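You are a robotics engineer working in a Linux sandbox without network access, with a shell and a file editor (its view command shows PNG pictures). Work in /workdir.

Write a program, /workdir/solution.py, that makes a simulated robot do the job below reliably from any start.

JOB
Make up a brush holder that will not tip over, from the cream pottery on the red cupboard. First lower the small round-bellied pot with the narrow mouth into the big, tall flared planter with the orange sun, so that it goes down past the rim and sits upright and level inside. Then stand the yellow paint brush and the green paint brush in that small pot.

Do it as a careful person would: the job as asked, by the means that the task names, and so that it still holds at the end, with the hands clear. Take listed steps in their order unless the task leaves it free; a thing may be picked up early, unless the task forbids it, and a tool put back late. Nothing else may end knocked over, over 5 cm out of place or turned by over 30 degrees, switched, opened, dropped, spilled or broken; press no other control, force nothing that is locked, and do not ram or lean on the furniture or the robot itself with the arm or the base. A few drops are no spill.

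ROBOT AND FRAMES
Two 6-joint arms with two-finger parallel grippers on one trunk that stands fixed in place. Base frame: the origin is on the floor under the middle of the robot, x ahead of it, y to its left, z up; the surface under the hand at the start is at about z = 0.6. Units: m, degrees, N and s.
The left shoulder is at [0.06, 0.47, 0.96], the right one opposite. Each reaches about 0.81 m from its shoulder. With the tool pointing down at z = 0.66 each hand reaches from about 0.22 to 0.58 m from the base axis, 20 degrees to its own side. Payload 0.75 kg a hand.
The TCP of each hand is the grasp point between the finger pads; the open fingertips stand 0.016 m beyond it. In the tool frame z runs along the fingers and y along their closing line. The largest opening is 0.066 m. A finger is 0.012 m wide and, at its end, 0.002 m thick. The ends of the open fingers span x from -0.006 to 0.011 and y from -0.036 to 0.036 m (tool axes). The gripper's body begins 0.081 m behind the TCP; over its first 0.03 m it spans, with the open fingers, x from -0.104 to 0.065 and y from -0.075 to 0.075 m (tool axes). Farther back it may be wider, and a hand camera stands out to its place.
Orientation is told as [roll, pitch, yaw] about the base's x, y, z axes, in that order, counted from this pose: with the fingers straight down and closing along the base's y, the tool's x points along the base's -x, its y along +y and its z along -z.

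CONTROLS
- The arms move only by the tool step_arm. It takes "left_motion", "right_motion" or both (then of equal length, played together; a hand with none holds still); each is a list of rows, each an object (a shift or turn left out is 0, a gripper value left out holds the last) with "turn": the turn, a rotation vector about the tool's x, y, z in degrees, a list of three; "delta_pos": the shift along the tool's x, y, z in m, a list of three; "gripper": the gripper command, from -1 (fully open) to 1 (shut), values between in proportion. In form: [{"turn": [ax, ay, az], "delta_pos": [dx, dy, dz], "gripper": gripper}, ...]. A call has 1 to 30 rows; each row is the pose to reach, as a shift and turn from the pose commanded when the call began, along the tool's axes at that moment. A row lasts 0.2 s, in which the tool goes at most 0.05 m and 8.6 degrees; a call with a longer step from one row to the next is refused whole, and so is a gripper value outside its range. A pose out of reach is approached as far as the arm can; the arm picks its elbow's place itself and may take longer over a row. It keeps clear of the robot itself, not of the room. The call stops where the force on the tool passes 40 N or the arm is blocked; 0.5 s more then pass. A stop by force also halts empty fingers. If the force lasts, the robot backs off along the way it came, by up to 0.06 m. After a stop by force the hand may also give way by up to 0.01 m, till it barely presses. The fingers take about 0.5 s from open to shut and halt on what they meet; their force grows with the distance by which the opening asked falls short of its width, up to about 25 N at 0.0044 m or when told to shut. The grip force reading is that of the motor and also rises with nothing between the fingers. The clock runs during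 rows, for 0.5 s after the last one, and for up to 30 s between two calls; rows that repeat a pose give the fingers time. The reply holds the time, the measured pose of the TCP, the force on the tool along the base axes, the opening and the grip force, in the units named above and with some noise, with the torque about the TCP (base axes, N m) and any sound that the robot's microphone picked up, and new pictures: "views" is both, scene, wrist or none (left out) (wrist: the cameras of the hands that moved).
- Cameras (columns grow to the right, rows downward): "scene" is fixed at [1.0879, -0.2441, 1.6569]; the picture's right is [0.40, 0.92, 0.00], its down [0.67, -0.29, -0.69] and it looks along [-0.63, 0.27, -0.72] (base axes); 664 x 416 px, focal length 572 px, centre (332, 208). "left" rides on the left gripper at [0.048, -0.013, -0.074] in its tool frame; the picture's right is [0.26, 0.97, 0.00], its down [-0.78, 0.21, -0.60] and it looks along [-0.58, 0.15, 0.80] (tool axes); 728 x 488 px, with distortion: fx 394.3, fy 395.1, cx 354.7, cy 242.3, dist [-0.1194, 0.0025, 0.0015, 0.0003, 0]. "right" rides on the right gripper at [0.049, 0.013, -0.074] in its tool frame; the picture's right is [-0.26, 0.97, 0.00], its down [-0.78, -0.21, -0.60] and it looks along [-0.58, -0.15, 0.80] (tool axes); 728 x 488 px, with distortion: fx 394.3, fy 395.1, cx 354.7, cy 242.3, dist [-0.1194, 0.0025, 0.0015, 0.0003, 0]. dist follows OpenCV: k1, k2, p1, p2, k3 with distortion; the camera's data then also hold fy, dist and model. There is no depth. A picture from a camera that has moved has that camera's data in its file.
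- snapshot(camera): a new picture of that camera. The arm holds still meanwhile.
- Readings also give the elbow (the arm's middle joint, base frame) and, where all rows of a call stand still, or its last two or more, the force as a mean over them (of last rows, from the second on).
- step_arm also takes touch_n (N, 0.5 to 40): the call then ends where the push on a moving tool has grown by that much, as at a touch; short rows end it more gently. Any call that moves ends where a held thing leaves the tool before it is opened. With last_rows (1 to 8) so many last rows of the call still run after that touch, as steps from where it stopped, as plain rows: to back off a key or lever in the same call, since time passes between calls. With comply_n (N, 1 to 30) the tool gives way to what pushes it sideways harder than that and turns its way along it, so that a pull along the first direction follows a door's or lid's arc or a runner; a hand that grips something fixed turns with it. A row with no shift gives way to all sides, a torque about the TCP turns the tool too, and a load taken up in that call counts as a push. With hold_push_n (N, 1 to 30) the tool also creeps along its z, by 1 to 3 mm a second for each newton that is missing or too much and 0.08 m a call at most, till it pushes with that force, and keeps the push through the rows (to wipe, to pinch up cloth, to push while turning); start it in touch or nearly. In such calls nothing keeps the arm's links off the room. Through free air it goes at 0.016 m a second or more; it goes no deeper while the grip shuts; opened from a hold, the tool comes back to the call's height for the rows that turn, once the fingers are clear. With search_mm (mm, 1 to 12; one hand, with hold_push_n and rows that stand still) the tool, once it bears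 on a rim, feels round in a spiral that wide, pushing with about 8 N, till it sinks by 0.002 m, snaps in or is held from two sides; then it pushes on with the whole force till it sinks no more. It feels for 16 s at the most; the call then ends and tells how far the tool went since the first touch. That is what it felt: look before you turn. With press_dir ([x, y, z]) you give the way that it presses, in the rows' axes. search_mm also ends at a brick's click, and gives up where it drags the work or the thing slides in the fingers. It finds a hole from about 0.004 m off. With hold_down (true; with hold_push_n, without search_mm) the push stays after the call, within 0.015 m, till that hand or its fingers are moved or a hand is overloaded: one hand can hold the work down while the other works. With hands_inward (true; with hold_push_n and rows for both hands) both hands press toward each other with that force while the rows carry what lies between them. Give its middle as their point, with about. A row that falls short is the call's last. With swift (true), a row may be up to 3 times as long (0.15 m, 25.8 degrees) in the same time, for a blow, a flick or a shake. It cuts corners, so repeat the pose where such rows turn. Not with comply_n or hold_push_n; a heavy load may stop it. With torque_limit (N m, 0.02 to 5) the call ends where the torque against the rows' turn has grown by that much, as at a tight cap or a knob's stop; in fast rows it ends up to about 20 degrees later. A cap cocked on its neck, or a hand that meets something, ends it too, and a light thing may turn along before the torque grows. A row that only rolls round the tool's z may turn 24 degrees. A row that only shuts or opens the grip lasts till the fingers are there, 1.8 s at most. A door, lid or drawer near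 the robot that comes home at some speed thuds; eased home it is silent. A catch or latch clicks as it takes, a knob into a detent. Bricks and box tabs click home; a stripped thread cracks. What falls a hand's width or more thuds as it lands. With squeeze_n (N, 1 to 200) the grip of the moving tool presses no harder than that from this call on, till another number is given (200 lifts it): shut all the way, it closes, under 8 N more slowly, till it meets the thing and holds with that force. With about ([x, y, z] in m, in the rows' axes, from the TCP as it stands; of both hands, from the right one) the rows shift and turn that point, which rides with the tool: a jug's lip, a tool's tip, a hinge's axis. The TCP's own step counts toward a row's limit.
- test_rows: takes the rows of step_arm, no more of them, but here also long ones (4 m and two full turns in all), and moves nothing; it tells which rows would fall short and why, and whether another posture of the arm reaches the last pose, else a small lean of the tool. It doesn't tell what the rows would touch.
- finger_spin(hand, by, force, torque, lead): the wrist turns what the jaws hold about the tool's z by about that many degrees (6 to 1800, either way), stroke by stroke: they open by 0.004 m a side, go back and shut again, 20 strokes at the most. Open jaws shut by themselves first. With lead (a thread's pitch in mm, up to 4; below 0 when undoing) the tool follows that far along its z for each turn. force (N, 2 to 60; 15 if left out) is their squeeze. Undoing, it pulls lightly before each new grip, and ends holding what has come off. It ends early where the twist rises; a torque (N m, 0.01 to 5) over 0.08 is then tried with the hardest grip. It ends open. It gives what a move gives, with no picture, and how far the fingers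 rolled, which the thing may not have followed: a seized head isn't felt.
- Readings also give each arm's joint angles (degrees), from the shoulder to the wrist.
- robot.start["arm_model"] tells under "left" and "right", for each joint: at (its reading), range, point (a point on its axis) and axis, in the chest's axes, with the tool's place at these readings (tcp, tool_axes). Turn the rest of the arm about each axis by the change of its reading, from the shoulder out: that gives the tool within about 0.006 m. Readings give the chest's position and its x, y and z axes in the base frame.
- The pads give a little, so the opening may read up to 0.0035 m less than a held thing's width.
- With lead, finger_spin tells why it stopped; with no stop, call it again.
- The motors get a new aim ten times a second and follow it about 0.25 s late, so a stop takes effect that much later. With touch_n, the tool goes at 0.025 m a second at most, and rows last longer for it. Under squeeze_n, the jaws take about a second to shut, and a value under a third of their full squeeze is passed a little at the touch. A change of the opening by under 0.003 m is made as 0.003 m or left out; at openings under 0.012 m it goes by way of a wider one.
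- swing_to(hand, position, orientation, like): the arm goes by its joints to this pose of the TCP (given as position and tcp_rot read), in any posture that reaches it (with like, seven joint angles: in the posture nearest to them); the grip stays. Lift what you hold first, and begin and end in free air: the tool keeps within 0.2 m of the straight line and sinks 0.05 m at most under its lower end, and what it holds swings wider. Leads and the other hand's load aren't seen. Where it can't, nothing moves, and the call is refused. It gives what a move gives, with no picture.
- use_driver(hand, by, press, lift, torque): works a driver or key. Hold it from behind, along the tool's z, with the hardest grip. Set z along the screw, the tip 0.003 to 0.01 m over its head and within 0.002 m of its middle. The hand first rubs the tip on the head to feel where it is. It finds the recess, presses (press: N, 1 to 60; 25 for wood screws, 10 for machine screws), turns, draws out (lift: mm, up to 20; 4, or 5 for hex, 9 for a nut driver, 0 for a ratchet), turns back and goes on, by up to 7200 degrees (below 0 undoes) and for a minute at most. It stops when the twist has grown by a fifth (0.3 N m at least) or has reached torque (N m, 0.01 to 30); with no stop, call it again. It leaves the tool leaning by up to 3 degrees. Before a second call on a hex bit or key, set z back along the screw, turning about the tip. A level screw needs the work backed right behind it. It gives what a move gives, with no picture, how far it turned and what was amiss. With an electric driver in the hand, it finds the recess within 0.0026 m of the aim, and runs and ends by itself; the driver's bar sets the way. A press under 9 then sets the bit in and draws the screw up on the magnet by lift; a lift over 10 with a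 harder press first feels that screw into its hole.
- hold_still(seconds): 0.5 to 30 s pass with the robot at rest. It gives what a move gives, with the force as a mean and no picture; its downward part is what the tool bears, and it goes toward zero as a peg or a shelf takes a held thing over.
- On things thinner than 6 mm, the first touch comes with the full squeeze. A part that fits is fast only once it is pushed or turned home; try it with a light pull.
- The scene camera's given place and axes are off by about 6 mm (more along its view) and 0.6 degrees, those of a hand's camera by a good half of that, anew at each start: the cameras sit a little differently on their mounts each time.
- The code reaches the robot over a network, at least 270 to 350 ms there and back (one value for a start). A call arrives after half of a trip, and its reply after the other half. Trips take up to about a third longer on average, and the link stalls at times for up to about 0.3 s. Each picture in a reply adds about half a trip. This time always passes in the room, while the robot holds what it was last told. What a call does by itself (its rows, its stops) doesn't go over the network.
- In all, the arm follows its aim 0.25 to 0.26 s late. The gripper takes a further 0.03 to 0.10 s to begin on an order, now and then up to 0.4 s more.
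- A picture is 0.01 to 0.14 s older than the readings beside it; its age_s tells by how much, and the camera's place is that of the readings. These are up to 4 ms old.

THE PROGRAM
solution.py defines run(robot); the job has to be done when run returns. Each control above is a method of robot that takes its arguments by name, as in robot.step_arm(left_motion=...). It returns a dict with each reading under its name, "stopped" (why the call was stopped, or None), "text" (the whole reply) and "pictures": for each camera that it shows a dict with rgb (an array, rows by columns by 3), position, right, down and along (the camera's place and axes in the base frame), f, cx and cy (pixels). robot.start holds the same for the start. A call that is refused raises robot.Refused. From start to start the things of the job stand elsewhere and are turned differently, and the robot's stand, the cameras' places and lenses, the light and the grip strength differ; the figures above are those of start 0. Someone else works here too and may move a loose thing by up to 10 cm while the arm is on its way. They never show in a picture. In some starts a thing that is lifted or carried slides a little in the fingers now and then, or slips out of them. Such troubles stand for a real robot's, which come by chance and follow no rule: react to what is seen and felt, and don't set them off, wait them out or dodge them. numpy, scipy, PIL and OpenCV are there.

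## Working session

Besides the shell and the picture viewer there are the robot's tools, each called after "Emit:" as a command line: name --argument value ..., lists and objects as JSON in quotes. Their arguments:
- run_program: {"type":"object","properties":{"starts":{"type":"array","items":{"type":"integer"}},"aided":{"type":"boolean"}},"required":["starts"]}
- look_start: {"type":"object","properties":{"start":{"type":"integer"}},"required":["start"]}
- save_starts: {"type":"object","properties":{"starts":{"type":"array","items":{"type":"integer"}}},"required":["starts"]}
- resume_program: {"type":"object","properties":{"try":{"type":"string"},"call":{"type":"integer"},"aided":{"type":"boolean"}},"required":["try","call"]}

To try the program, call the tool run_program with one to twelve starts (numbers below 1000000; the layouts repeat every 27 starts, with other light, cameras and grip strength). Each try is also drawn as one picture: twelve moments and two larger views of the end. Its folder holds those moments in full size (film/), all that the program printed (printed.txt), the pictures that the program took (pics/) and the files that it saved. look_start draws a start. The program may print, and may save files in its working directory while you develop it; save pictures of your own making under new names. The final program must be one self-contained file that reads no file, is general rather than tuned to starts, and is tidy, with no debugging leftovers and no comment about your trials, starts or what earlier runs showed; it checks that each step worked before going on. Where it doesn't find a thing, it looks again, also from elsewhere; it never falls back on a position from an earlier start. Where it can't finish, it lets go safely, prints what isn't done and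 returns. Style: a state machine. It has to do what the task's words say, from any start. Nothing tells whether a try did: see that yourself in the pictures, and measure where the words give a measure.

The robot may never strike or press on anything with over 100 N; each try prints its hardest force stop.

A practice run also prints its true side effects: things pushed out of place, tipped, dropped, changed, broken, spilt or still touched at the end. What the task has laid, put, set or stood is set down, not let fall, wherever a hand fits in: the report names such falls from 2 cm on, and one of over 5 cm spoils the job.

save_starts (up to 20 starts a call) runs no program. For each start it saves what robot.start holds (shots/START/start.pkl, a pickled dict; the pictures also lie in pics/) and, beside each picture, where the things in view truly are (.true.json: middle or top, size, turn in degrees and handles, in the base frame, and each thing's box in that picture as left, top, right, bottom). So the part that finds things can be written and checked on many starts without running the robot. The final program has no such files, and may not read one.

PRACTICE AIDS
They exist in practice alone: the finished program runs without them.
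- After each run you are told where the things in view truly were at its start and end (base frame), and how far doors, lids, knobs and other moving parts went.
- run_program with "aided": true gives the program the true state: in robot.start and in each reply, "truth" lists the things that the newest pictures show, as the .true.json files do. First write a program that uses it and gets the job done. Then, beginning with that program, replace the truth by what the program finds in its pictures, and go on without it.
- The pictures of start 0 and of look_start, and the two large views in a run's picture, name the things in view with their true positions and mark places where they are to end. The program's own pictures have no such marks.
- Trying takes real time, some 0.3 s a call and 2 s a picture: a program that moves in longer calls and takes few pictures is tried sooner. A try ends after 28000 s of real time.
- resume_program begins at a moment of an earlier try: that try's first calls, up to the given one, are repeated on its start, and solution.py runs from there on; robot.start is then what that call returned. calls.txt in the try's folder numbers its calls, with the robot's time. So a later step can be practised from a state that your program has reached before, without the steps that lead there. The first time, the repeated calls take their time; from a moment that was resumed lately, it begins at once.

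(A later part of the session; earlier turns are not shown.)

```bash
cd /workdir && cat src/d_world.py src/e_find.py
```

```text
# ---------------------------------------------------------------- the estimate of the world

def top_points(step, z=TOP):
    """A grid over all of the level that the top can take up, as rows by columns by 3."""
    x, y = np.meshgrid(np.arange(0.05, 0.85, step), np.arange(-0.8, 0.8, step), indexing="ij")
    return np.stack([x, y, np.full_like(x, z)], -1)


CELLS = top_points(0.01)
DRIFT = np.r_[[0.0013] * 3, [0.3 * DEG] * 3]   # part of a tool's error that changes with the posture


class World:
    """Kalman filter over the errors of the cameras and arms and over the poses of the things."""

    def __init__(self):
        self.things = make_things()
        self.fingers = {hand: Fingers(hand) for hand in HANDS}
        self.readings, self.mounts = {}, {}
        self.back = None               # the top's back edge: its normal and its distance
        self.bare = np.zeros(CELLS.shape[:2], bool)
        self.random = np.random.default_rng(0)
        spreads = {"scene": np.r_[0.003, 0.003, 0.010, [0.4 * DEG] * 3]}
        for hand in HANDS:
            spreads[hand, "joints"] = np.array([1, 0.7, 1, 1.5, 2.5, 4]) * DEG
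            spreads[hand, "mount"] = np.r_[0.0025, 0.0025, 0.005, [0.3 * DEG] * 3]
            spreads[hand, "offset"] = np.full(3, 0.002)
            spreads[hand, "drift"] = DRIFT
        for name in self.things:
            spreads[name] = np.zeros(6)
            spreads[name, "waves"] = np.full(8 if isinstance(self.things[name], Vessel) else 0, 0.7)
        ends = np.cumsum([len(s) for s in spreads.values()])
        self.at = {key: slice(end - len(s), end) for (key, s), end in zip(spreads.items(), ends)}
        self.P = np.diag(np.concatenate(list(spreads.values())) ** 2)
        self.x = np.zeros(len(self.P))
        self.x[self.at["scene"]][2] = 0.006

    # poses for the estimate, or for a batch of states X

    def error(self, key, X=None):
        e = (self.x if X is None else X)[..., self.at[key]]
        return Pose(e[..., :3], rot(e[..., 3:]))

    def tool(self, hand, reading=None, X=None):
        """Where the tool truly is when the motors give this reading."""
        X, reading = self.x if X is None else X, reading or self.readings[hand]
        bent = tool_at(hand, reading.q + X[..., self.at[hand, "joints"]])
        pose = bent @ tool_at(hand, reading.q).inv() @ reading.pose
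        drift = self.error((hand, "drift"), X)
        return Pose(pose.p + drift.p, drift.R @ pose.R) @ Pose(X[..., self.at[hand, "offset"]], np.eye(3))

    def joints(self, hand):
        return inverse(hand, self.tool(hand))

    def motor_joints(self, hand, q):
        """What the motors have to read for the arm to stand at the true joint vectors q."""
        pose = tool_at(hand, q) @ Pose(-self.x[self.at[hand, "offset"]], np.eye(3))
        drift = self.error((hand, "drift"))
        exact = inverse(hand, Pose(pose.p - drift.p, drift.R.T @ pose.R))
        return np.where(np.abs(exact - q).max(-1, keepdims=True) < 0.3, exact, q) - self.x[self.at[hand, "joints"]]

    def camera(self, view, X=None):
        if view.camera == "scene":
            return view.given @ self.error("scene", X)
        reading = view.readings[view.camera]
        mount = self.mounts.setdefault(view.camera, reading.pose.inv() @ view.given)
        return self.tool(view.camera, reading, X) @ mount @ self.error((view.camera, "mount"), X)

    def local(self, thing, X=None):
        """A thing's pose in the frame of what carries it."""
        if thing.name not in self.at:
            return thing.pose
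        e = self.error(thing.name, X)
        return Pose(thing.pose.p + e.p, e.R @ thing.pose.R)

    def where(self, thing, view=None, X=None):
        if thing.hand is None:
            return self.local(thing, X)
        return self.tool(thing.hand, view and view.readings[thing.hand], X) @ self.local(thing, X)

    def waves(self, thing, X=None):
        return (self.x if X is None else X)[..., self.at.get((thing.name, "waves"), slice(0))]

    def is_bare(self, points):
        """Whether some picture has shown the bare top under these points."""
        i, j = (np.round((points[..., k] - CELLS[0, 0, k]) / 0.01).astype(int) for k in (0, 1))
        return self.bare[np.clip(i, 0, len(self.bare) - 1), np.clip(j, 0, self.bare.shape[1] - 1)]

    def vessels(self):
        return [t for t in self.things.values() if t.known and isinstance(t, Vessel)]

    # changes of the world

    def reset(self, key, covariance):
        block = self.at[key]
        self.x[block], self.P[block], self.P[:, block] = 0, 0, 0
        self.P[block, block] = covariance

    def put(self, thing, pose, shift, turn, hand=None, pivot=None):
        """Sets a thing's pose with fresh spreads of position and of rotation about a pivot."""
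        thing.pose, thing.hand = pose, hand
        self.reset(thing.name, 0)
        self.loosen(thing, shift, turn, pivot)

    def loosen(self, thing, shift, turn=(0, 0, 0), pivot=None):
        """Widens the spread of a pose; `shift` and `turn` are spreads by axis or rows of directions."""
        shift, turn = (np.diag(a) if np.ndim(a) == 1 else np.array(a) for a in (shift, turn))
        arm = np.zeros(3) if pivot is None else self.local(thing).p - pivot
        modes = np.block([[shift, 0 * shift], [np.cross(turn, arm), turn]])
        self.P[self.at[thing.name], self.at[thing.name]] += modes.T @ modes

    def put_on_top(self, thing, pose, spread):
        if isinstance(thing, Vessel):
            self.put(thing, Pose(np.r_[pose.p[:2], TOP], np.eye(3)), [spread, spread, 0], [0, 0, 0])
            self.reset((thing.name, "waves"), np.eye(8) / 2)
        else:
            middle = pose.p + pose.axis * Brush.LENGTH / 2
            pose = lying(middle, np.arctan2(pose.axis[1], pose.axis[0]))
            self.put(thing, pose, [spread, spread, 0.0003], [0, 0, 10 * spread], pivot=np.r_[middle[:2], pose.p[2]])

    def note_reading(self, hand, reading):
        moved = length(reading.q - self.readings[hand].q) if hand in self.readings else 0
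        self.readings[hand] = reading
        self.redraw(hand, moved / 0.8)

    def redraw(self, hand, amount):
        """Lets the posture-bound part of a tool's error fade and be renewed."""
        block, keep = self.at[hand, "drift"], np.exp(-amount)
        self.x[block] *= keep
        self.P[block] *= keep
        self.P[:, block] *= keep
        self.P[block, block] += (1 - keep ** 2) * np.diag(DRIFT ** 2)

    # what a picture can show

    def hidden(self, points, eye, view=None, but=None, margin=0.003):
        """Whether the beam, the shelf or a vessel lies between the eye and points in the base frame."""
        def level(z):
            t = (z - points[:, 2]) / (eye[2] - points[:, 2] + 1e-9)
            return points + t[:, None] * (eye - points), (t > 0) & (t < 1)

        covered = np.zeros(len(points), bool)
        for z in BEAM_Z:
            p, between = level(z)
            covered |= between & (p[:, 0] < BEAM_FRONT + margin) & (np.abs(p[:, 1]) < BEAM_SIDE)
        if self.back:
            p, between = level(SHELF_Z[1])
            covered |= between & (p @ self.back[0] > self.back[1] - 0.01)
        for vessel in self.vessels():
            if vessel is not but:
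                into = self.where(vessel, view).inv()
                covered |= vessel.hides(into.apply(points), into.apply(eye[None])[0], margin)
        return covered

    def visible(self, view, thing, points, X=None):
        """Pixel positions of a thing's points, which of them are in plain view, and pixels per metre."""
        camera, points = self.camera(view, X), self.where(thing, view, X).apply(points)
        ahead = camera.inv().apply(points)
        u = view.pixels(ahead)
        ok = view.shows(u) & (ahead[:, 2] > 0.03)
        if not isinstance(thing, Fingers):
            ok &= ~self.hidden(points, camera.p, view, but=thing)
        return u, ok, view.f[0] / np.maximum(ahead[:, 2:], 0.03)

    def evidence(self, view, thing):
        """How many of a thing's probe points show its colour, show the bare top, and could be seen."""
        seen = self.camera(view).inv() @ self.where(thing, view)
        if seen.p[2] < 0.02 and isinstance(thing, Vessel):
            return 0, 0, 0
        probes = thing.probes(view, seen, self.waves(thing))
        u, ok, _ = self.visible(view, thing, probes)
        colour = thing.colour(view, u)
        counts = colour, ramp(view.at("red", u, 1.2), 0.8, 0.95), 1 - view.at("dark", u) * (1 - colour)
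        return tuple(float(c[ok].sum()) / len(probes) for c in counts)

    # the filter's update

    def project(self, view, thing, feature, X):
        points = feature.points
        if feature.bend is not None:
            points = points + np.einsum("nik,...k->...ni", feature.bend, self.waves(thing, X))
        return view.pixels((self.camera(view, X).inv() @ self.where(thing, view, X)).apply(points))

    def gather(self, view, things, x):
        """The features that this state puts in the picture, with their pixels and Jacobians."""
        found, X = [], x + 1e-6 * np.eye(len(x))
        for thing in things:
            seen, waves = self.camera(view, x).inv() @ self.where(thing, view, x), self.waves(thing, x)
            if seen.p[2] < 0.02 and isinstance(thing, Vessel):
                continue
            for feature in thing.features(view, seen, waves):
                points = feature.points if feature.bend is None else feature.points + feature.bend @ waves
                u, ok, scale = self.visible(view, thing, points, x)
                if ok.any():
                    J = ((self.project(view, thing, feature, X) - u) * feature.normal).sum(-1).T / 1e-6
                    found.append((thing, feature, u, ok, scale, J))
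        return found

    def align(self, view, things, root):
        """A first guess by random search, for pictures that may lie many pixels off the estimate."""
        x, modes = self.x, root.T
        for blur in (5, 3, 2):
            found = self.gather(view, things, x)
            if not found:
                break
            X = x + self.random.standard_normal((700, len(modes))) @ modes
            score = np.zeros(len(X))
            for thing, feature, _, ok, scale, _ in found:
                u, step = self.project(view, thing, feature, X), 1.5 * blur * feature.normal
                if isinstance(thing, Fingers):
                    match = np.clip(view.at("shade", u + step, blur) - view.at("shade", u - step, blur), -2, 3) / 3
                elif isinstance(thing, Brush):
                    match = 2 * view.at(thing.name, u, blur) * np.maximum(1, blur / (0.003 * scale[:, 0]))
                else:
                    match = view.at("cream", u - step, blur) * view.at("red", u + step, blur)
                score += match[:, ok].sum(1)
            best = X[np.argsort(-score)[:25]]
            x = best[:8].mean(0)
            modes = np.vstack([(best - x) / 6, 0.2 * root.T])
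        return x

    def update(self, view, things):
        """Fits the estimate to a picture; returns the share of each thing's features that matched."""
        values, vectors = np.linalg.eigh(self.P)
        root = vectors * np.sqrt(np.maximum(values, 0))
        x, spread, matched = self.x, root, {}
        doubt = [length(J[ok] @ root) for _, _, _, ok, _, J in self.gather(view, things, x)]
        if not doubt:
            return matched
        if np.median(np.concatenate(doubt)) > 4:
            x = self.align(view, things, root)
        for span in (14, 9, 6, 4, 3):
            rows = []
            for thing, feature, u, ok, scale, J in self.gather(view, things, x):
                reach = np.minimum(3 + 3 * length(J @ root), np.clip(3 * length(J @ spread), span, 25))
                steps = np.arange(-np.ceil(reach[ok].max()) - 1, reach[ok].max() + 2, 0.5)
                score = feature.respond(lambda name, by: view.profile(name, u, feature.normal, steps + by), scale)
                offset, good = best_step(score, steps, reach, feature.floor)
                good &= ok
                noise = np.hypot(0.5, (0.0002 if isinstance(thing, Fingers) else 0.0005) * scale[good, 0])
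                if len(ok) == 2:
                    noise = 2.5 * noise
                rows.append((thing, ok.sum(), J[good], offset[good], noise, np.maximum(2 * noise, reach[good] / 4)))
            if not sum(len(row[3]) for row in rows):
                return matched
            J, offset, noise, soft = (np.concatenate([row[k] for row in rows]) for k in range(2, 6))
            shared = np.concatenate([np.full(len(row[3]), max(1, len(row[3]) / 10)) for row in rows])
            A, target, residual = J @ root, offset + J @ (x - self.x), offset
            for k in (2, 1, 1, 1):
                weight = 1 / (shared * noise ** 2 * (1 + (residual / (k * soft)) ** 2) ** 2)
                information = np.eye(len(x)) + A.T @ (A * weight[:, None])
                z = np.linalg.solve(information, A.T @ (weight * target))
                residual = target - A @ z
            x, spread = self.x + root @ z, root @ np.linalg.cholesky(np.linalg.inv(information))
        self.x, self.P = x, spread @ spread.T
        fits = np.split(np.abs(residual) < 2 * noise + 0.5, np.cumsum([len(row[3]) for row in rows]))
        for (thing, count, *_), fit in zip(rows, fits):
            matched[thing.name] = matched.get(thing.name, 0) + np.array([fit.sum(), count])
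        return matched


def lying(middle, angle):
    """Poses of a brush that lies on the top, by its middle and the heading of its bristles."""
    R = axis_rot(2, angle) @ axis_rot(1, np.pi / 2)
    return Pose(middle * [1, 1, 0] + (TOP + Brush.RADIUS) * UP - R[..., 2] * Brush.LENGTH / 2, R)


# ---------------------------------------------------------------- finding things

def on_top(world, points, margin=0.0):
    depth = world.back[1] - points @ world.back[0]
    return (depth > margin) & (depth < TOP_DEPTH - margin)


def find_back(world, view):
    """The top's back edge, from the longest straight end of the red on the far side."""
    camera = world.camera(view)
    into, best = camera.inv(), (0, None, None)
    along = np.arange(-0.8, 0.8, 0.01)[:, None]
    for angle in np.arange(-70, 70.1, 1) * DEG:
        normal, offsets = heading(angle), np.arange(0.35, 0.8, 0.004)
        line = offsets[:, None, None] * normal + along * heading(angle + np.pi / 2) + TOP * UP
        u = view.pixels(into.apply(line))
        red, other = view.at("red", u), 1 - np.maximum(view.at("red", u, outside=1), view.at("dark", u))
        score = (red[:-9] * red[3:-6] * (1 - red[6:-3]) * (0.5 + 0.5 * other[9:]) * view.shows(u[9:])).sum(1)
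        if score.max() > best[0]:
            best = score.max(), normal, offsets[score.argmax()] + 0.018
    score, normal, offset = best
    if score < 15:
        return None
    behind = max(camera.p @ normal - offset, 0)
    return normal, offset + behind * (SHELF_Z[1] - TOP) / (camera.p[2] - TOP) + 0.005 * (behind > 0)


def vessel_scores(view, into, vessel, spots):
    """How well the vessel's silhouette fits the picture when it stands at each of the spots."""
    ways = heading(np.arange(32) * np.pi / 16)[:, :2]
    ahead = into.apply(spots[:, None] + vessel.rings[:11:2, ::2].reshape(-1, 3))
    u = view.pixels(ahead)
    centre = u.mean(1, keepdims=True)
    support = ((u - centre) @ ways.T).max(1)
    radius = (support[:, None] / np.maximum(ways @ ways.T, 1e-3)).min(2)[..., None]
    slack = 1.2 + 0.003 * view.f[0] / np.maximum(ahead[:, :, 2:].mean(1, keepdims=True), 0.03)
    inner, outer, middle = (centre + r * ways for r in (radius - slack, radius + slack, radius / 2))
    cream, beyond = view.at("cream", inner), view.at("red", outer)
    warm_in, warm_out = view.at("paint", inner, 1), view.at("paint", outer, 1, outside=1)
    paler = ramp(warm_in - 1.5 * warm_out, 0, 0.05) * (1 - view.at("dark", outer))
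    score = cream * np.maximum(beyond, 0.6 * paler) - 0.3 * cream * view.at("cream", outer) * (1 - paler)
    score = (score - 1.5 * view.at("red", inner) - view.at("red", middle)).mean(1)
    blue = view.at("blue", middle).mean(1)
    return score + (ramp(blue, 0.05, 0.25) - 0.8 if vessel.name == "cup" else -2 * blue)


def find_vessels(world, view, wanted):
    """Poses for those of the wanted vessels that the picture shows standing on the top."""
    camera = world.camera(view)
    into, spots = camera.inv(), top_points(0.006).reshape(-1, 3)
    spots = spots[on_top(world, spots, 0.01)]
    spots = spots[into.apply(spots)[:, 2] > 0.1]
    nearby = np.c_[np.transpose(grid(*[np.arange(-4, 5, 2) / 1000] * 2)), np.zeros(25)]
    options = []
    for vessel in wanted:
        body = spots + 0.6 * vessel.height * UP
        u = view.pixels(into.apply(body))
        likely = spots[view.at("blue" if vessel.name == "cup" else "cream", u, 3) > 0.3]
        scores = vessel_scores(view, into, vessel, likely) if len(likely) else np.zeros(0)
        while len(scores) and scores.max() > 0.1:
            spot = likely[scores.argmax()]
            fine = vessel_scores(view, into, vessel, spot + nearby)
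            options.append((fine.max(), vessel, spot + nearby[fine.argmax()]))
            scores[length(likely - spot) < 0.04] = 0
    taken = [(v, world.where(v, view).p) for v in world.vessels()]
    found = {}
    for score, vessel, spot in sorted(options, key=lambda option: -option[0]):
        clear = all(length((spot - p)[:2]) > 0.75 * (vessel.radius + other.radius) for other, p in taken)
        if score > 0.42 and vessel not in found and clear:
            found[vessel] = Pose(spot, np.eye(3))
            taken.append((vessel, spot))
    return found


def find_brush(world, view, brush):
    """The pose of a brush that the picture shows lying on the top, or None."""
    camera = world.camera(view)
    into, points = camera.inv(), top_points(0.002, TOP + Brush.RADIUS)
    ahead = into.apply(points)
    u = view.pixels(ahead)
    paint = view.at("paint", u).astype("f4")
    ridge = cv2.morphologyEx(paint, cv2.MORPH_TOPHAT, np.ones((11, 11), "u1"))
    red_near = cv2.blur(view.at("red", u).astype("f4"), (13, 13))
    mask = (ridge > 0.2) & (paint > 0.3) & (red_near > 0.2) & (ahead[..., 2] > 0.03) & on_top(world, points, -0.03)
    count, labels = cv2.connectedComponents(cv2.dilate(mask.astype("u1"), np.ones((3, 3), "u1")))
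    s = np.arange(-0.02, 0.2, 0.004)
    handle, head = (s > 0.002) & (s < Brush.HANDLE - 0.002), (s > Brush.HANDLE + 0.002) & (s < Brush.LENGTH - 0.008)
    outside = (s < -0.002) | (s > Brush.LENGTH + 0.002)
    best = 14, None
    for label in range(1, count):
        member = mask & (labels == label)
        part = points[member]
        if len(part) < 12 or (np.mean(view.at("green", u[member]) > 0.25) > 0.1) != (brush.name == "green"):
            continue
        centre = part.mean(0)
        line = np.linalg.svd(part - centre, full_matrices=False)[2][0]
        for way in (line, -line):
            starts = centre - np.arange(0, Brush.HANDLE, 0.002)[:, None] * way
            trace = starts[:, None] + s[:, None] * way
            on, left, right = (view.pixels(into.apply(trace + k * np.cross(UP, way))) for k in (0, 0.012, -0.012))
            plain = ~world.hidden(trace.reshape(-1, 3), camera.p, view).reshape(trace.shape[:2]) & view.shows(on)
            colour = ramp(view.at("paint", on) - np.maximum(view.at("paint", left), view.at("paint", right)),
                          0.1, 0.3)
            red = view.at("red", on) * (1 - colour)
            flanked = np.minimum(view.at("red", left), view.at("red", right))
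            score = handle * (colour - red) + head * (0.6 * flanked * (1 - red) - 0.3 * red - 1.5 * colour) \
                + outside * (0.3 * red - colour)
            score = (score * plain).sum(1)
            if score.max() > best[0]:
                best = score.max(), lying(starts[score.argmax()] + way * Brush.LENGTH / 2, np.arctan2(way[1], way[0]))
    return best[1]


def observe(world, view):
    """Takes in a picture: refines what is known, drops what has gone and finds what is missing."""
    if view.camera != "scene":
        world.redraw(view.camera, 0.1)
        if view.readings[view.camera].width > 0.02:
            world.update(view, [world.fingers[view.camera]])
    elif world.back is None:
        world.back = find_back(world, view)
    before = world.x.copy(), world.P.copy()

    def fit(fresh):
        world.x, world.P = before[0].copy(), before[1].copy()
        for thing, pose in fresh.items():
            world.put_on_top(thing, pose, 0.01)
        return world.update(view, [t for t in world.things.values() if t.known])

    matched, gone = fit({}), []
    for thing in world.things.values():
        if thing.known and thing.hand is None:
            colour, bare, _ = world.evidence(view, thing)
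            if bare > 0.12 and bare > 0.2 * colour:
                gone.append(thing)
    for thing in gone:
        thing.pose = None
    if gone:
        matched = fit({})
    missing = [t for t in world.things.values() if not t.known]
    if missing and world.back is not None:
        fresh = find_vessels(world, view, [t for t in missing if isinstance(t, Vessel)])
        fresh.update({t: find_brush(world, view, t) for t in missing if isinstance(t, Brush)})
        fresh = {thing: pose for thing, pose in fresh.items() if pose is not None}
        if fresh:
            matched = fit(fresh)
    ahead = world.camera(view).inv().apply(CELLS)
    if view.camera == "scene" or sum(m[0] for m in matched.values()) > 40:
        world.bare |= (view.at("red", view.pixels(ahead), 2) > 0.95) & (ahead[..., 2] > 0.05)
    return matched
```

```bash
cd /workdir && cat src/f_space.py src/g_plan.py
```

```text
# ---------------------------------------------------------------- free space and paths

Q_LOW = np.array([-150, -90, -62, -150, 14, -168]) * DEG
Q_HIGH = np.array([150, 68, 78, 150, 118, 168]) * DEG
TIP_SPHERES, FINGER_SPHERES = 4, 16


def hand_spheres(hand, width):
    """Spheres that fill the gripper in the tool's frame: fingertips first, then fingers, then the rest."""
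    finger = [(0.003, 0.002, 0.012, 0.005), (0.002, 0.004, 0.002, 0.007),
              (0.006, 0.008, -0.012, 0.008), (-0.006, 0.008, -0.012, 0.008),
              (0.013, 0.010, -0.028, 0.010), (-0.013, 0.010, -0.028, 0.010),
              (0.018, 0.011, -0.046, 0.012), (-0.018, 0.011, -0.046, 0.012),
              (0.012, 0.016, -0.068, 0.016), (-0.012, 0.016, -0.068, 0.016)]
    rows = [(x, side * (width / 2 + y), z, r) for x, y, z, r in finger for side in (1, -1)]
    rows += [(x, y, -0.093, 0.016) for x in (-0.015, 0.015) for y in (-0.061, -0.03, 0, 0.03, 0.061)]
    rows += [(-0.083, 0, -0.108, 0.031), (-0.045, 0, -0.115, 0.02),
             (0.053, -0.013 if hand == "left" else 0.013, -0.081, 0.014),
             (0, 0, -0.125, 0.035), (0, 0, -0.16, 0.04), (0, 0, -0.2, 0.042)]
    rows = np.array(rows)
    return rows[:, :3], rows[:, 3]


def arm_spheres(hand, q, width):
    elbow, wrist, tool = forward(hand, q)
    centres, radii = hand_spheres(hand, width)
    f, g = np.linspace(0, 0.83, 6)[:, None], np.array([0.5, 0.75])[:, None]
    fore = elbow[..., None, :] * (1 - f) + wrist[..., None, :] * f
    upper = SHOULDER[hand] * (1 - g) + elbow[..., None, :] * g
    return (np.concatenate([tool.apply(centres), fore, upper], -2),
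            np.r_[radii, 0.05, 0.045, 0.04, 0.035, 0.035, 0.04, 0.05, 0.05])


def corner_gap(a, b):
    """Distance from a solid quadrant, given the distances beyond its two faces."""
    return np.hypot(np.maximum(a, 0), np.maximum(b, 0)) + np.minimum(np.maximum(a, b), 0)


class Space:
    """What one arm must keep clear of, as the world is estimated now."""

    def __init__(self, world, hand, without=None, other_arm=True):
        self.world, self.hand = world, hand
        self.things = [(t, world.where(t).inv()) for t in world.things.values()
                       if t.known and t.hand is None and t is not without]
        self.offsets = world.x[world.at[hand, "joints"]]
        self.other = None
        if other_arm:
            other = HANDS[hand == "left"]
            centres, radii = arm_spheres(other, world.joints(other), world.readings[other].width)
            keep = np.r_[0:FINGER_SPHERES:3, FINGER_SPHERES:len(radii)]
            self.other = centres[keep], radii[keep] + 0.015

    def slack(self, q):
        """How far joint vectors are from the nearest limit; NaN counts as beyond it."""
        motor = np.nan_to_num(q - self.offsets, nan=9)
        return np.minimum(motor - Q_LOW, Q_HIGH - motor)

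    def clearance(self, q, width, load=None, touch=()):
        """Least gap for each joint vector. The fingers may meet what is in `touch`; `load` is (thing, pose)."""
        points, radii = arm_spheres(self.hand, q, width)
        links = np.arange(len(radii) - 8, len(radii))
        if load:
            centres, sizes = load[0].spheres()
            points = np.concatenate([points, (tool_at(self.hand, q) @ load[1]).apply(centres)], -2)
            radii = np.r_[radii, sizes]
        x, y, z = np.moveaxis(points, -1, 0)
        gap = z - TOP
        if "top" in touch:
            gap[..., :TIP_SPHERES] = 1
        beam = corner_gap(x - BEAM_FRONT, np.maximum(BEAM_Z[0] - z, z - BEAM_Z[1]))
        gap = np.minimum(gap, np.maximum(beam, np.abs(y) - BEAM_SIDE))
        tower = corner_gap(np.hypot(x - SHOULDER["left"][0], np.abs(y) - SHOULDER["left"][1]) - 0.09, z - 1.0)
        tower[..., links] = 1
        gap = np.minimum(gap, tower)
        if self.world.back:
            depth = self.world.back[1] - points @ self.world.back[0] - 0.015
            gap = np.minimum(gap, np.minimum(corner_gap(depth, SHELF_Z[0] - z), depth + WALL_GAP))
        for thing, into in self.things:
            apart = thing.gap(points @ into.R.T + into.p)
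            if thing in touch:
                apart[..., :FINGER_SPHERES] = 1
            gap = np.minimum(gap, apart)
        if self.other:
            centres, sizes = self.other
            squares = (points ** 2).sum(-1)[..., None] - 2 * points @ centres.T + (centres ** 2).sum(-1)
            gap = np.minimum(gap, (np.sqrt(np.maximum(squares, 0)) - sizes).min(-1))
        return (gap - radii).min(-1)

    def cost(self, stages, least=0.002):
        """Cost of passing through stages (poses, width, load, touch) of one shape; inf where it cannot be done."""
        shape = stages[0][0].shape
        index, total, first = np.arange(int(np.prod(shape))), 0, None
        joints = []
        for poses, *_ in stages:
            q = inverse(self.hand, Pose(poses.p.reshape(-1, 3)[index], poses.R.reshape(-1, 3, 3)[index]))
            slack = self.slack(q)
            first = q if first is None else first
            keep = (slack.min(-1) > 0) & (np.abs(q - first).max(-1) < 50 * DEG)
            total = np.maximum(total, (ramp(slack, np.array([8, 5, 14, 40, 16, 20]) * DEG, 0) ** 2).sum(-1))[keep]
            index, first, joints = index[keep], first[keep], [j[keep] for j in joints + [q]]
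        tight = np.ones(len(index))
        for q, (_, *rest) in zip(joints, stages):
            live = np.flatnonzero(tight > least)
            for part in np.array_split(live, len(live) // 3000 + 1):
                tight[part] = np.minimum(tight[part], self.clearance(q[part], *rest))
        costs = np.full(int(np.prod(shape)), np.inf)
        costs[index] = np.where(tight > least, total + 3 * ramp(tight, 0.022, 0) ** 2, np.inf)
        return costs.reshape(shape)

    def path(self, start, goal, width, load=None):
        """Joint vectors that lead from start to goal through free air, or None."""
        ends = np.array([start, goal])
        tips, gaps = tool_at(self.hand, ends).p, self.clearance(ends, width, load)

        def free(q):
            away = length(tool_at(self.hand, q).p[:, None] - tips)
            return self.clearance(q, width, load) > np.minimum((gaps - 0.003 + 0.2 * away).min(1), 0.028)

        def passable(a, b):
            steps = int(np.abs((b - a) * REACH).sum() / 0.012) + 2
            return free(np.linspace(a, b, steps)).all()

        if passable(start, goal):
            return [goal]
        random = self.world.random
        for spread in (0.5, 1, 1.6):
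            share = np.clip(random.uniform(-0.3, 1.3, (500, 1)), 0, 1)
            nodes = start + share * (goal - start) + spread * random.uniform(0.2, 1, (500, 1)) * (
                random.standard_normal((500, 6)) * [18, 18, 18, 10, 18, 10] - [0, 12, 0, 0, 0, 0]) * DEG
            nodes = nodes[(self.slack(nodes).min(1) > 0) & free(nodes)]
            nodes = np.vstack([ends, nodes[:160]])
            costs = length((nodes[:, None] - nodes) * REACH) + 0.06
            costs[0, 1] = costs[1, 0] = 0
            checked = set()
            for _ in range(200):
                before = dijkstra(costs, indices=1, return_predecessors=True)[1]
                if before[0] < 0:
                    break
                route = [0]
                while route[-1] != 1:
                    route.append(before[route[-1]])
                blocked = next((edge for edge in zip(route, route[1:])
                                if edge not in checked and not passable(*nodes[list(edge)])), None)
                if blocked is None:
                    return list(nodes[route[1:]])
                checked.update(zip(route, route[1:route.index(blocked[1])]))
                costs[blocked] = costs[blocked[::-1]] = 0
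        return None


REACH = np.array([0.5, 0.5, 0.4, 0.2, 0.25, 0.12])   # about how far the hand goes for a radian of each joint


# ---------------------------------------------------------------- choice of hand, grip and place

POT_OPEN, POT_LOOSE, BRUSH_OPEN = 0.034, 0.018, 0.032
POT_LEAN = 19 * DEG                # how the pot's wall leans in at the rim
TIP_CORNERS = np.array([[0.0076, 0, 0.0175], [-0.0021, 0, 0.0168]])
RELAY_COST = 2.5

Plan = namedtuple("Plan", "hand thing grip spin relay cost")


def spun(angle):
    return Pose(np.zeros(3), axis_rot(2, angle))


def backed(poses, distance):
    return poses.shifted(-distance * poses.axis)


def is_pottery(thing):
    return isinstance(thing, Vessel)


def opening(thing):
    return POT_OPEN if is_pottery(thing) else BRUSH_OPEN


def grips(thing):
    """Tool poses in the thing's frame with their costs, and whether each will do for the last step."""
    if is_pottery(thing):
        pitch, side = grid(np.arange(-28, 29, 7) * DEG, [0, np.pi])
        lean = POT_LEAN if thing.name == "pot" else -10 * DEG
        R = axis_rot(1, np.pi - lean) @ axis_rot(2, side + np.pi / 2) @ axis_rot(1, pitch)
        p = [thing.radii[-1] - WALL / 2 + 0.003 * np.sin(lean), 0, thing.height - 0.003]
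        return Pose(p, R), (pitch / (25 * DEG)) ** 2, np.ones(len(pitch), bool)
    station, pitch, flip = grid([0.03, 0.055, 0.08, 0.105, 0.122, 0.14], np.arange(-35, 36, 10) * DEG, [0, np.pi])
    R = axis_rot(1, np.pi / 2 + pitch) @ axis_rot(2, flip + np.pi)
    depth = (TIP_CORNERS @ np.swapaxes(R, 1, 2))[..., 0]
    along = (depth.max(1) - Brush.RADIUS - 0.003 * R[:, 0, 0]) / R[:, 0, 2]
    held = np.stack([np.full_like(along, 0.003), 0 * along, along], -1)
    poses = Pose(station[:, None] * UP - (R @ held[..., None])[..., 0], R)
    costs = ((station - 0.118) / 0.07) ** 2 + (pitch / (38 * DEG)) ** 4 + 0.2 * (flip > 0)
    return poses, costs, (station > 0.1) & (flip == 0)


def spins(thing, step=10):
    """Turns about the thing's own axis that leave it as it is, and what they cost."""
    if is_pottery(thing):
        angles = np.arange(0, 360, step) * DEG
        return angles, 0 * angles
    angles = np.array([0, -10, 10, -20, 20, -28, 28] if step <= 10 else [0, -12, 12]) * DEG
    return angles, (angles / (16 * DEG)) ** 2


def resting(thing, pose):
    """The pose of a thing on the top with its spin set to zero."""
    if is_pottery(thing):
        return Pose(pose.p, np.eye(3))
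    return Pose(pose.p, lying(pose.p, np.arctan2(pose.axis[..., 1], pose.axis[..., 0])).R)


def hover(thing, tools):
    """Where the open hand waits above a grip."""
    return backed(tools, 0.055) if is_pottery(thing) else tools.shifted(0.055 * UP)


def top_stages(thing, tools):
    touch = (thing, "top")
    return [(tools, opening(thing), None, touch), (hover(thing, tools), opening(thing), None, ()),
            (tools.shifted(0.03 * UP), 0.008, None, touch)]


def goal_poses(world, thing):
    """Poses in which the thing may be let go at the end, and what they cost."""
    if is_pottery(thing):
        angles, costs = spins(thing)
        return Pose(world.where(world.things["planter"]).p + FLOOR * UP, axis_rot(2, angles)), costs
    pot = world.things["pot"]
    toward, lean, aside, spin = grid(np.arange(0, 360, 15) * DEG, np.array([12, 22, 31]) * DEG, [0, -0.011, 0.011],
                                     np.array([0, -25, 25, -50, 50]) * DEG)
    run = (pot.height - FLOOR) * np.tan(lean)
    foot = (np.maximum(0.008 - run, -0.02)[:, None] * heading(toward) + aside[:, None] * heading(toward + np.pi / 2))
    R = axis_rot(2, toward) @ axis_rot(1, lean) @ axis_rot(2, spin + np.pi)
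    costs = 0.3 * ((lean - 20 * DEG) / (12 * DEG)) ** 2 + 0.15 * (aside != 0) + 0.6 * (spin / (50 * DEG)) ** 2
    return Pose(world.where(pot).p + foot + (FLOOR + 0.003) * UP, R), costs


def goal_hover(thing, poses, tools):
    """Where the loaded hand waits above the goal, with the load just clear of the planter."""
    return tools.shifted(0.125 * UP if is_pottery(thing) else poses.axis * 0.125 / poses.axis[..., 2:])


def goal_costs(space, thing, poses, grip):
    """Cost of each goal pose with each grip, as grips by poses."""
    tools = poses[None] @ grip[:, None]
    above = goal_hover(thing, poses, tools)
    if is_pottery(thing):
        return space.cost([(tools, POT_LOOSE, None, ()), (above, 0.006, None, ()),
                           (backed(tools, 0.03), POT_LOOSE, None, ())], least=-0.001)
    costs = space.cost([(tools, BRUSH_OPEN, None, ()), (above, 0.008, None, ()),
                        (tools.shifted(0.4 * (above.p - tools.p)), 0.008, None, ()),
                        (backed(tools, 0.07), BRUSH_OPEN, None, ())])
    shaft = poses.apply(np.arange(0.008, 0.26, 0.008)[:, None] * UP)
    for other, into in space.things:
        if not is_pottery(other):
            costs += 2 * ramp(other.gap(shaft @ into.R.T + into.p).min(1) - Brush.RADIUS, 0.008, -0.004)
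    return costs


def free_spots(world, thing):
    """Poses on the bare top in which the thing can be set down for another grip, and what they cost."""
    spots = top_points(0.025).reshape(-1, 3)
    spots = spots[on_top(world, spots, 0.03) & (length(spots - world.where(thing).p) < 0.45)]
    if is_pottery(thing):
        poses = Pose(spots, np.eye(3))
        outline, margin = np.vstack([thing.rings[0, ::4] * 1.3, [0, 0, 0]]), 0.02
    else:
        i, angle = grid(np.arange(0, len(spots)), np.arange(0, 360, 30) * DEG)
        poses = lying(spots[i], angle)
        outline, margin = np.array([(0, y, s) for s in np.arange(0, 0.181, 0.02) for y in (-0.012, 0.012)]), 0.008
    points = poses.apply(outline)
    depth = world.back[1] - points @ world.back[0]
    room = np.minimum(depth, TOP_DEPTH - depth).min(1)
    for other in world.things.values():
        if other.known and other is not thing and other.hand is None:
            pose = world.where(other)
            gap = length((points - pose.p)[..., :2]) - other.radius if is_pottery(other) \
                else other.gap(pose.inv().apply(points))
            room = np.minimum(room, gap.min(1))
    keep = (room > margin) & (world.is_bare(points) | (length((points - world.where(thing).p)[..., :2]) < 0.05)).all(1)
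    return poses[keep], ramp(room[keep], margin + 0.025, margin)


def top_costs(space, thing, poses, grip, step=10):
    """Cost of each grip with each spin for a thing that rests in these poses, as poses by grips by spins."""
    angles, costs = spins(thing, step)
    tools = poses[:, None, None] @ spun(angles)[None, None] @ grip[None, :, None]
    return space.cost(top_stages(thing, tools)) + costs


def choose_plan(world, thing, avoid=()):
    """The cheapest way to get a thing from the top to its goal, if need be by setting it down on the way."""
    grip, grip_costs, final = grips(thing)
    angles, here = spins(thing)[0], resting(thing, world.where(thing))
    goals, goal_extra = goal_poses(world, thing)
    picks, finish, plans = {}, {}, []
    for hand in HANDS:
        picks[hand] = top_costs(Space(world, hand, other_arm=False), thing, here[None], grip)[0] + grip_costs[:, None]
        for tried_hand, tried in avoid:
            if tried_hand == hand:
                tools = here @ spun(angles)[None] @ grip[:, None]
                alike = length(tools.p - tried.p) / 0.03 + length(tools.R - tried.R).sum(-1) / 1.2
                picks[hand] += 2 * ramp(alike, 1, 0)
        finish[hand] = np.full(len(grip_costs), np.inf)
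        space = Space(world, hand, without=thing, other_arm=False)
        finish[hand][final] = (goal_costs(space, thing, goals, grip[final]) + goal_extra).min(1)
        total = picks[hand] + finish[hand][:, None]
        g, s = np.unravel_index(total.argmin(), total.shape)
        plans.append(Plan(hand, thing, grip[g], angles[s], None, total[g, s]))
    if min(plan.cost for plan in plans) > RELAY_COST + 1:
        spots, spot_costs = free_spots(world, thing)
        spaces = {hand: Space(world, hand, without=thing, other_arm=False) for hand in HANDS}
        onward = np.full(len(spot_costs), np.inf)
        for hand in HANDS:
            good = cheapest(finish[hand] + grip_costs, 6)
            costs = top_costs(spaces[hand], thing, spots, grip[good], 20).min(2) + (finish[hand] + grip_costs)[good]
            onward = np.minimum(onward, costs.min(1, initial=np.inf))
        near = cheapest(onward + spot_costs, 400)
        for hand in HANDS:
            good = cheapest(picks[hand].min(1), 24)
            total = top_costs(spaces[hand], thing, spots[near], grip[good], 20).min(2) + picks[hand].min(1)[good] \
                + (onward + spot_costs)[near, None] + RELAY_COST
            if total.size:
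                i, g = np.unravel_index(total.argmin(), total.shape)
                plans.append(Plan(hand, thing, grip[good[g]], angles[picks[hand][good[g]].argmin()],
                                  spots[near[i]], total[i, g]))
    best = min(plans, key=lambda plan: plan.cost)
    return best if np.isfinite(best.cost) else None


def cheapest(costs, count):
    order = np.argsort(costs)[:count]
    return order[np.isfinite(costs[order])]


def choose_view(world, hand, targets, width, load=None, steep=False):
    """A posture from which the hand's camera sees the target points, or None."""
    random, count = world.random, 4000
    space, centre = Space(world, hand), targets.mean(0)
    size = length(targets - centre).max()
    slant = np.sqrt(random.uniform(0, 1, count)) * (30 if steep else 50) * DEG
    R = axis_rot(2, random.uniform(-np.pi, np.pi, count)) @ axis_rot(1, np.pi - slant) \
        @ axis_rot(2, random.uniform(-np.pi, np.pi, count))
    distance = random.uniform(0.16, 0.34, count) + size
    cameras = Pose(centre - distance[:, None] * R[..., 2], R @ axis_rot(0, -10 * DEG))
    q = inverse(hand, cameras @ world.mounts[hand].inv())
    keep = np.flatnonzero(space.slack(q).min(1) > 4 * DEG)[:500]
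    keep = keep[space.clearance(q[keep], width, load) > 0.04]
    costs = slant[keep] / 0.5 + distance[keep] / 0.25 + length((q[keep] - world.joints(hand)) * REACH) / 0.35
    best = [(cost + 4 * world.hidden(targets, cameras.p[i]).mean(), i)
            for cost, i in sorted(zip(costs, keep))[:40]]
    return q[min(best)[1]] if best else None


def choose_park(world, hand, eye):
    """A posture over the beam that leaves the top to the other arm and to the scene camera at `eye`."""
    side, space = 1 if hand == "left" else -1, Space(world, hand)
    waist, shoulder, elbow = grid(np.arange(-90, 91, 15) * DEG, np.array([-60, -45, -30]) * DEG,
                                  np.array([25, 40, 55]) * DEG)
    q = np.stack([waist, shoulder, elbow, 0 * waist, np.minimum(80 * DEG - shoulder - elbow, 100 * DEG), 0 * waist], -1)
    points, radii = arm_spheres(hand, q, FULL_OPEN)
    costs = length((q - world.joints(hand)) * REACH) - 4 * np.minimum(side * points[..., 1].min(1, initial=9) if side > 0
                                                                     else -points[..., 1].max(1), 0.3)
    for thing in world.things.values():
        if thing.known:
            ray = unit(world.where(thing).p - eye)
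            miss = length(np.cross(points - eye, ray)) - radii
            costs += (0.3 if thing.name in ("bowl", "cup") else 1) * ramp(miss.min(1), 0.06, 0)
    costs[space.clearance(q, FULL_OPEN) < 0.04] = np.inf
    return [q[i] for i in cheapest(costs, 4)]
```

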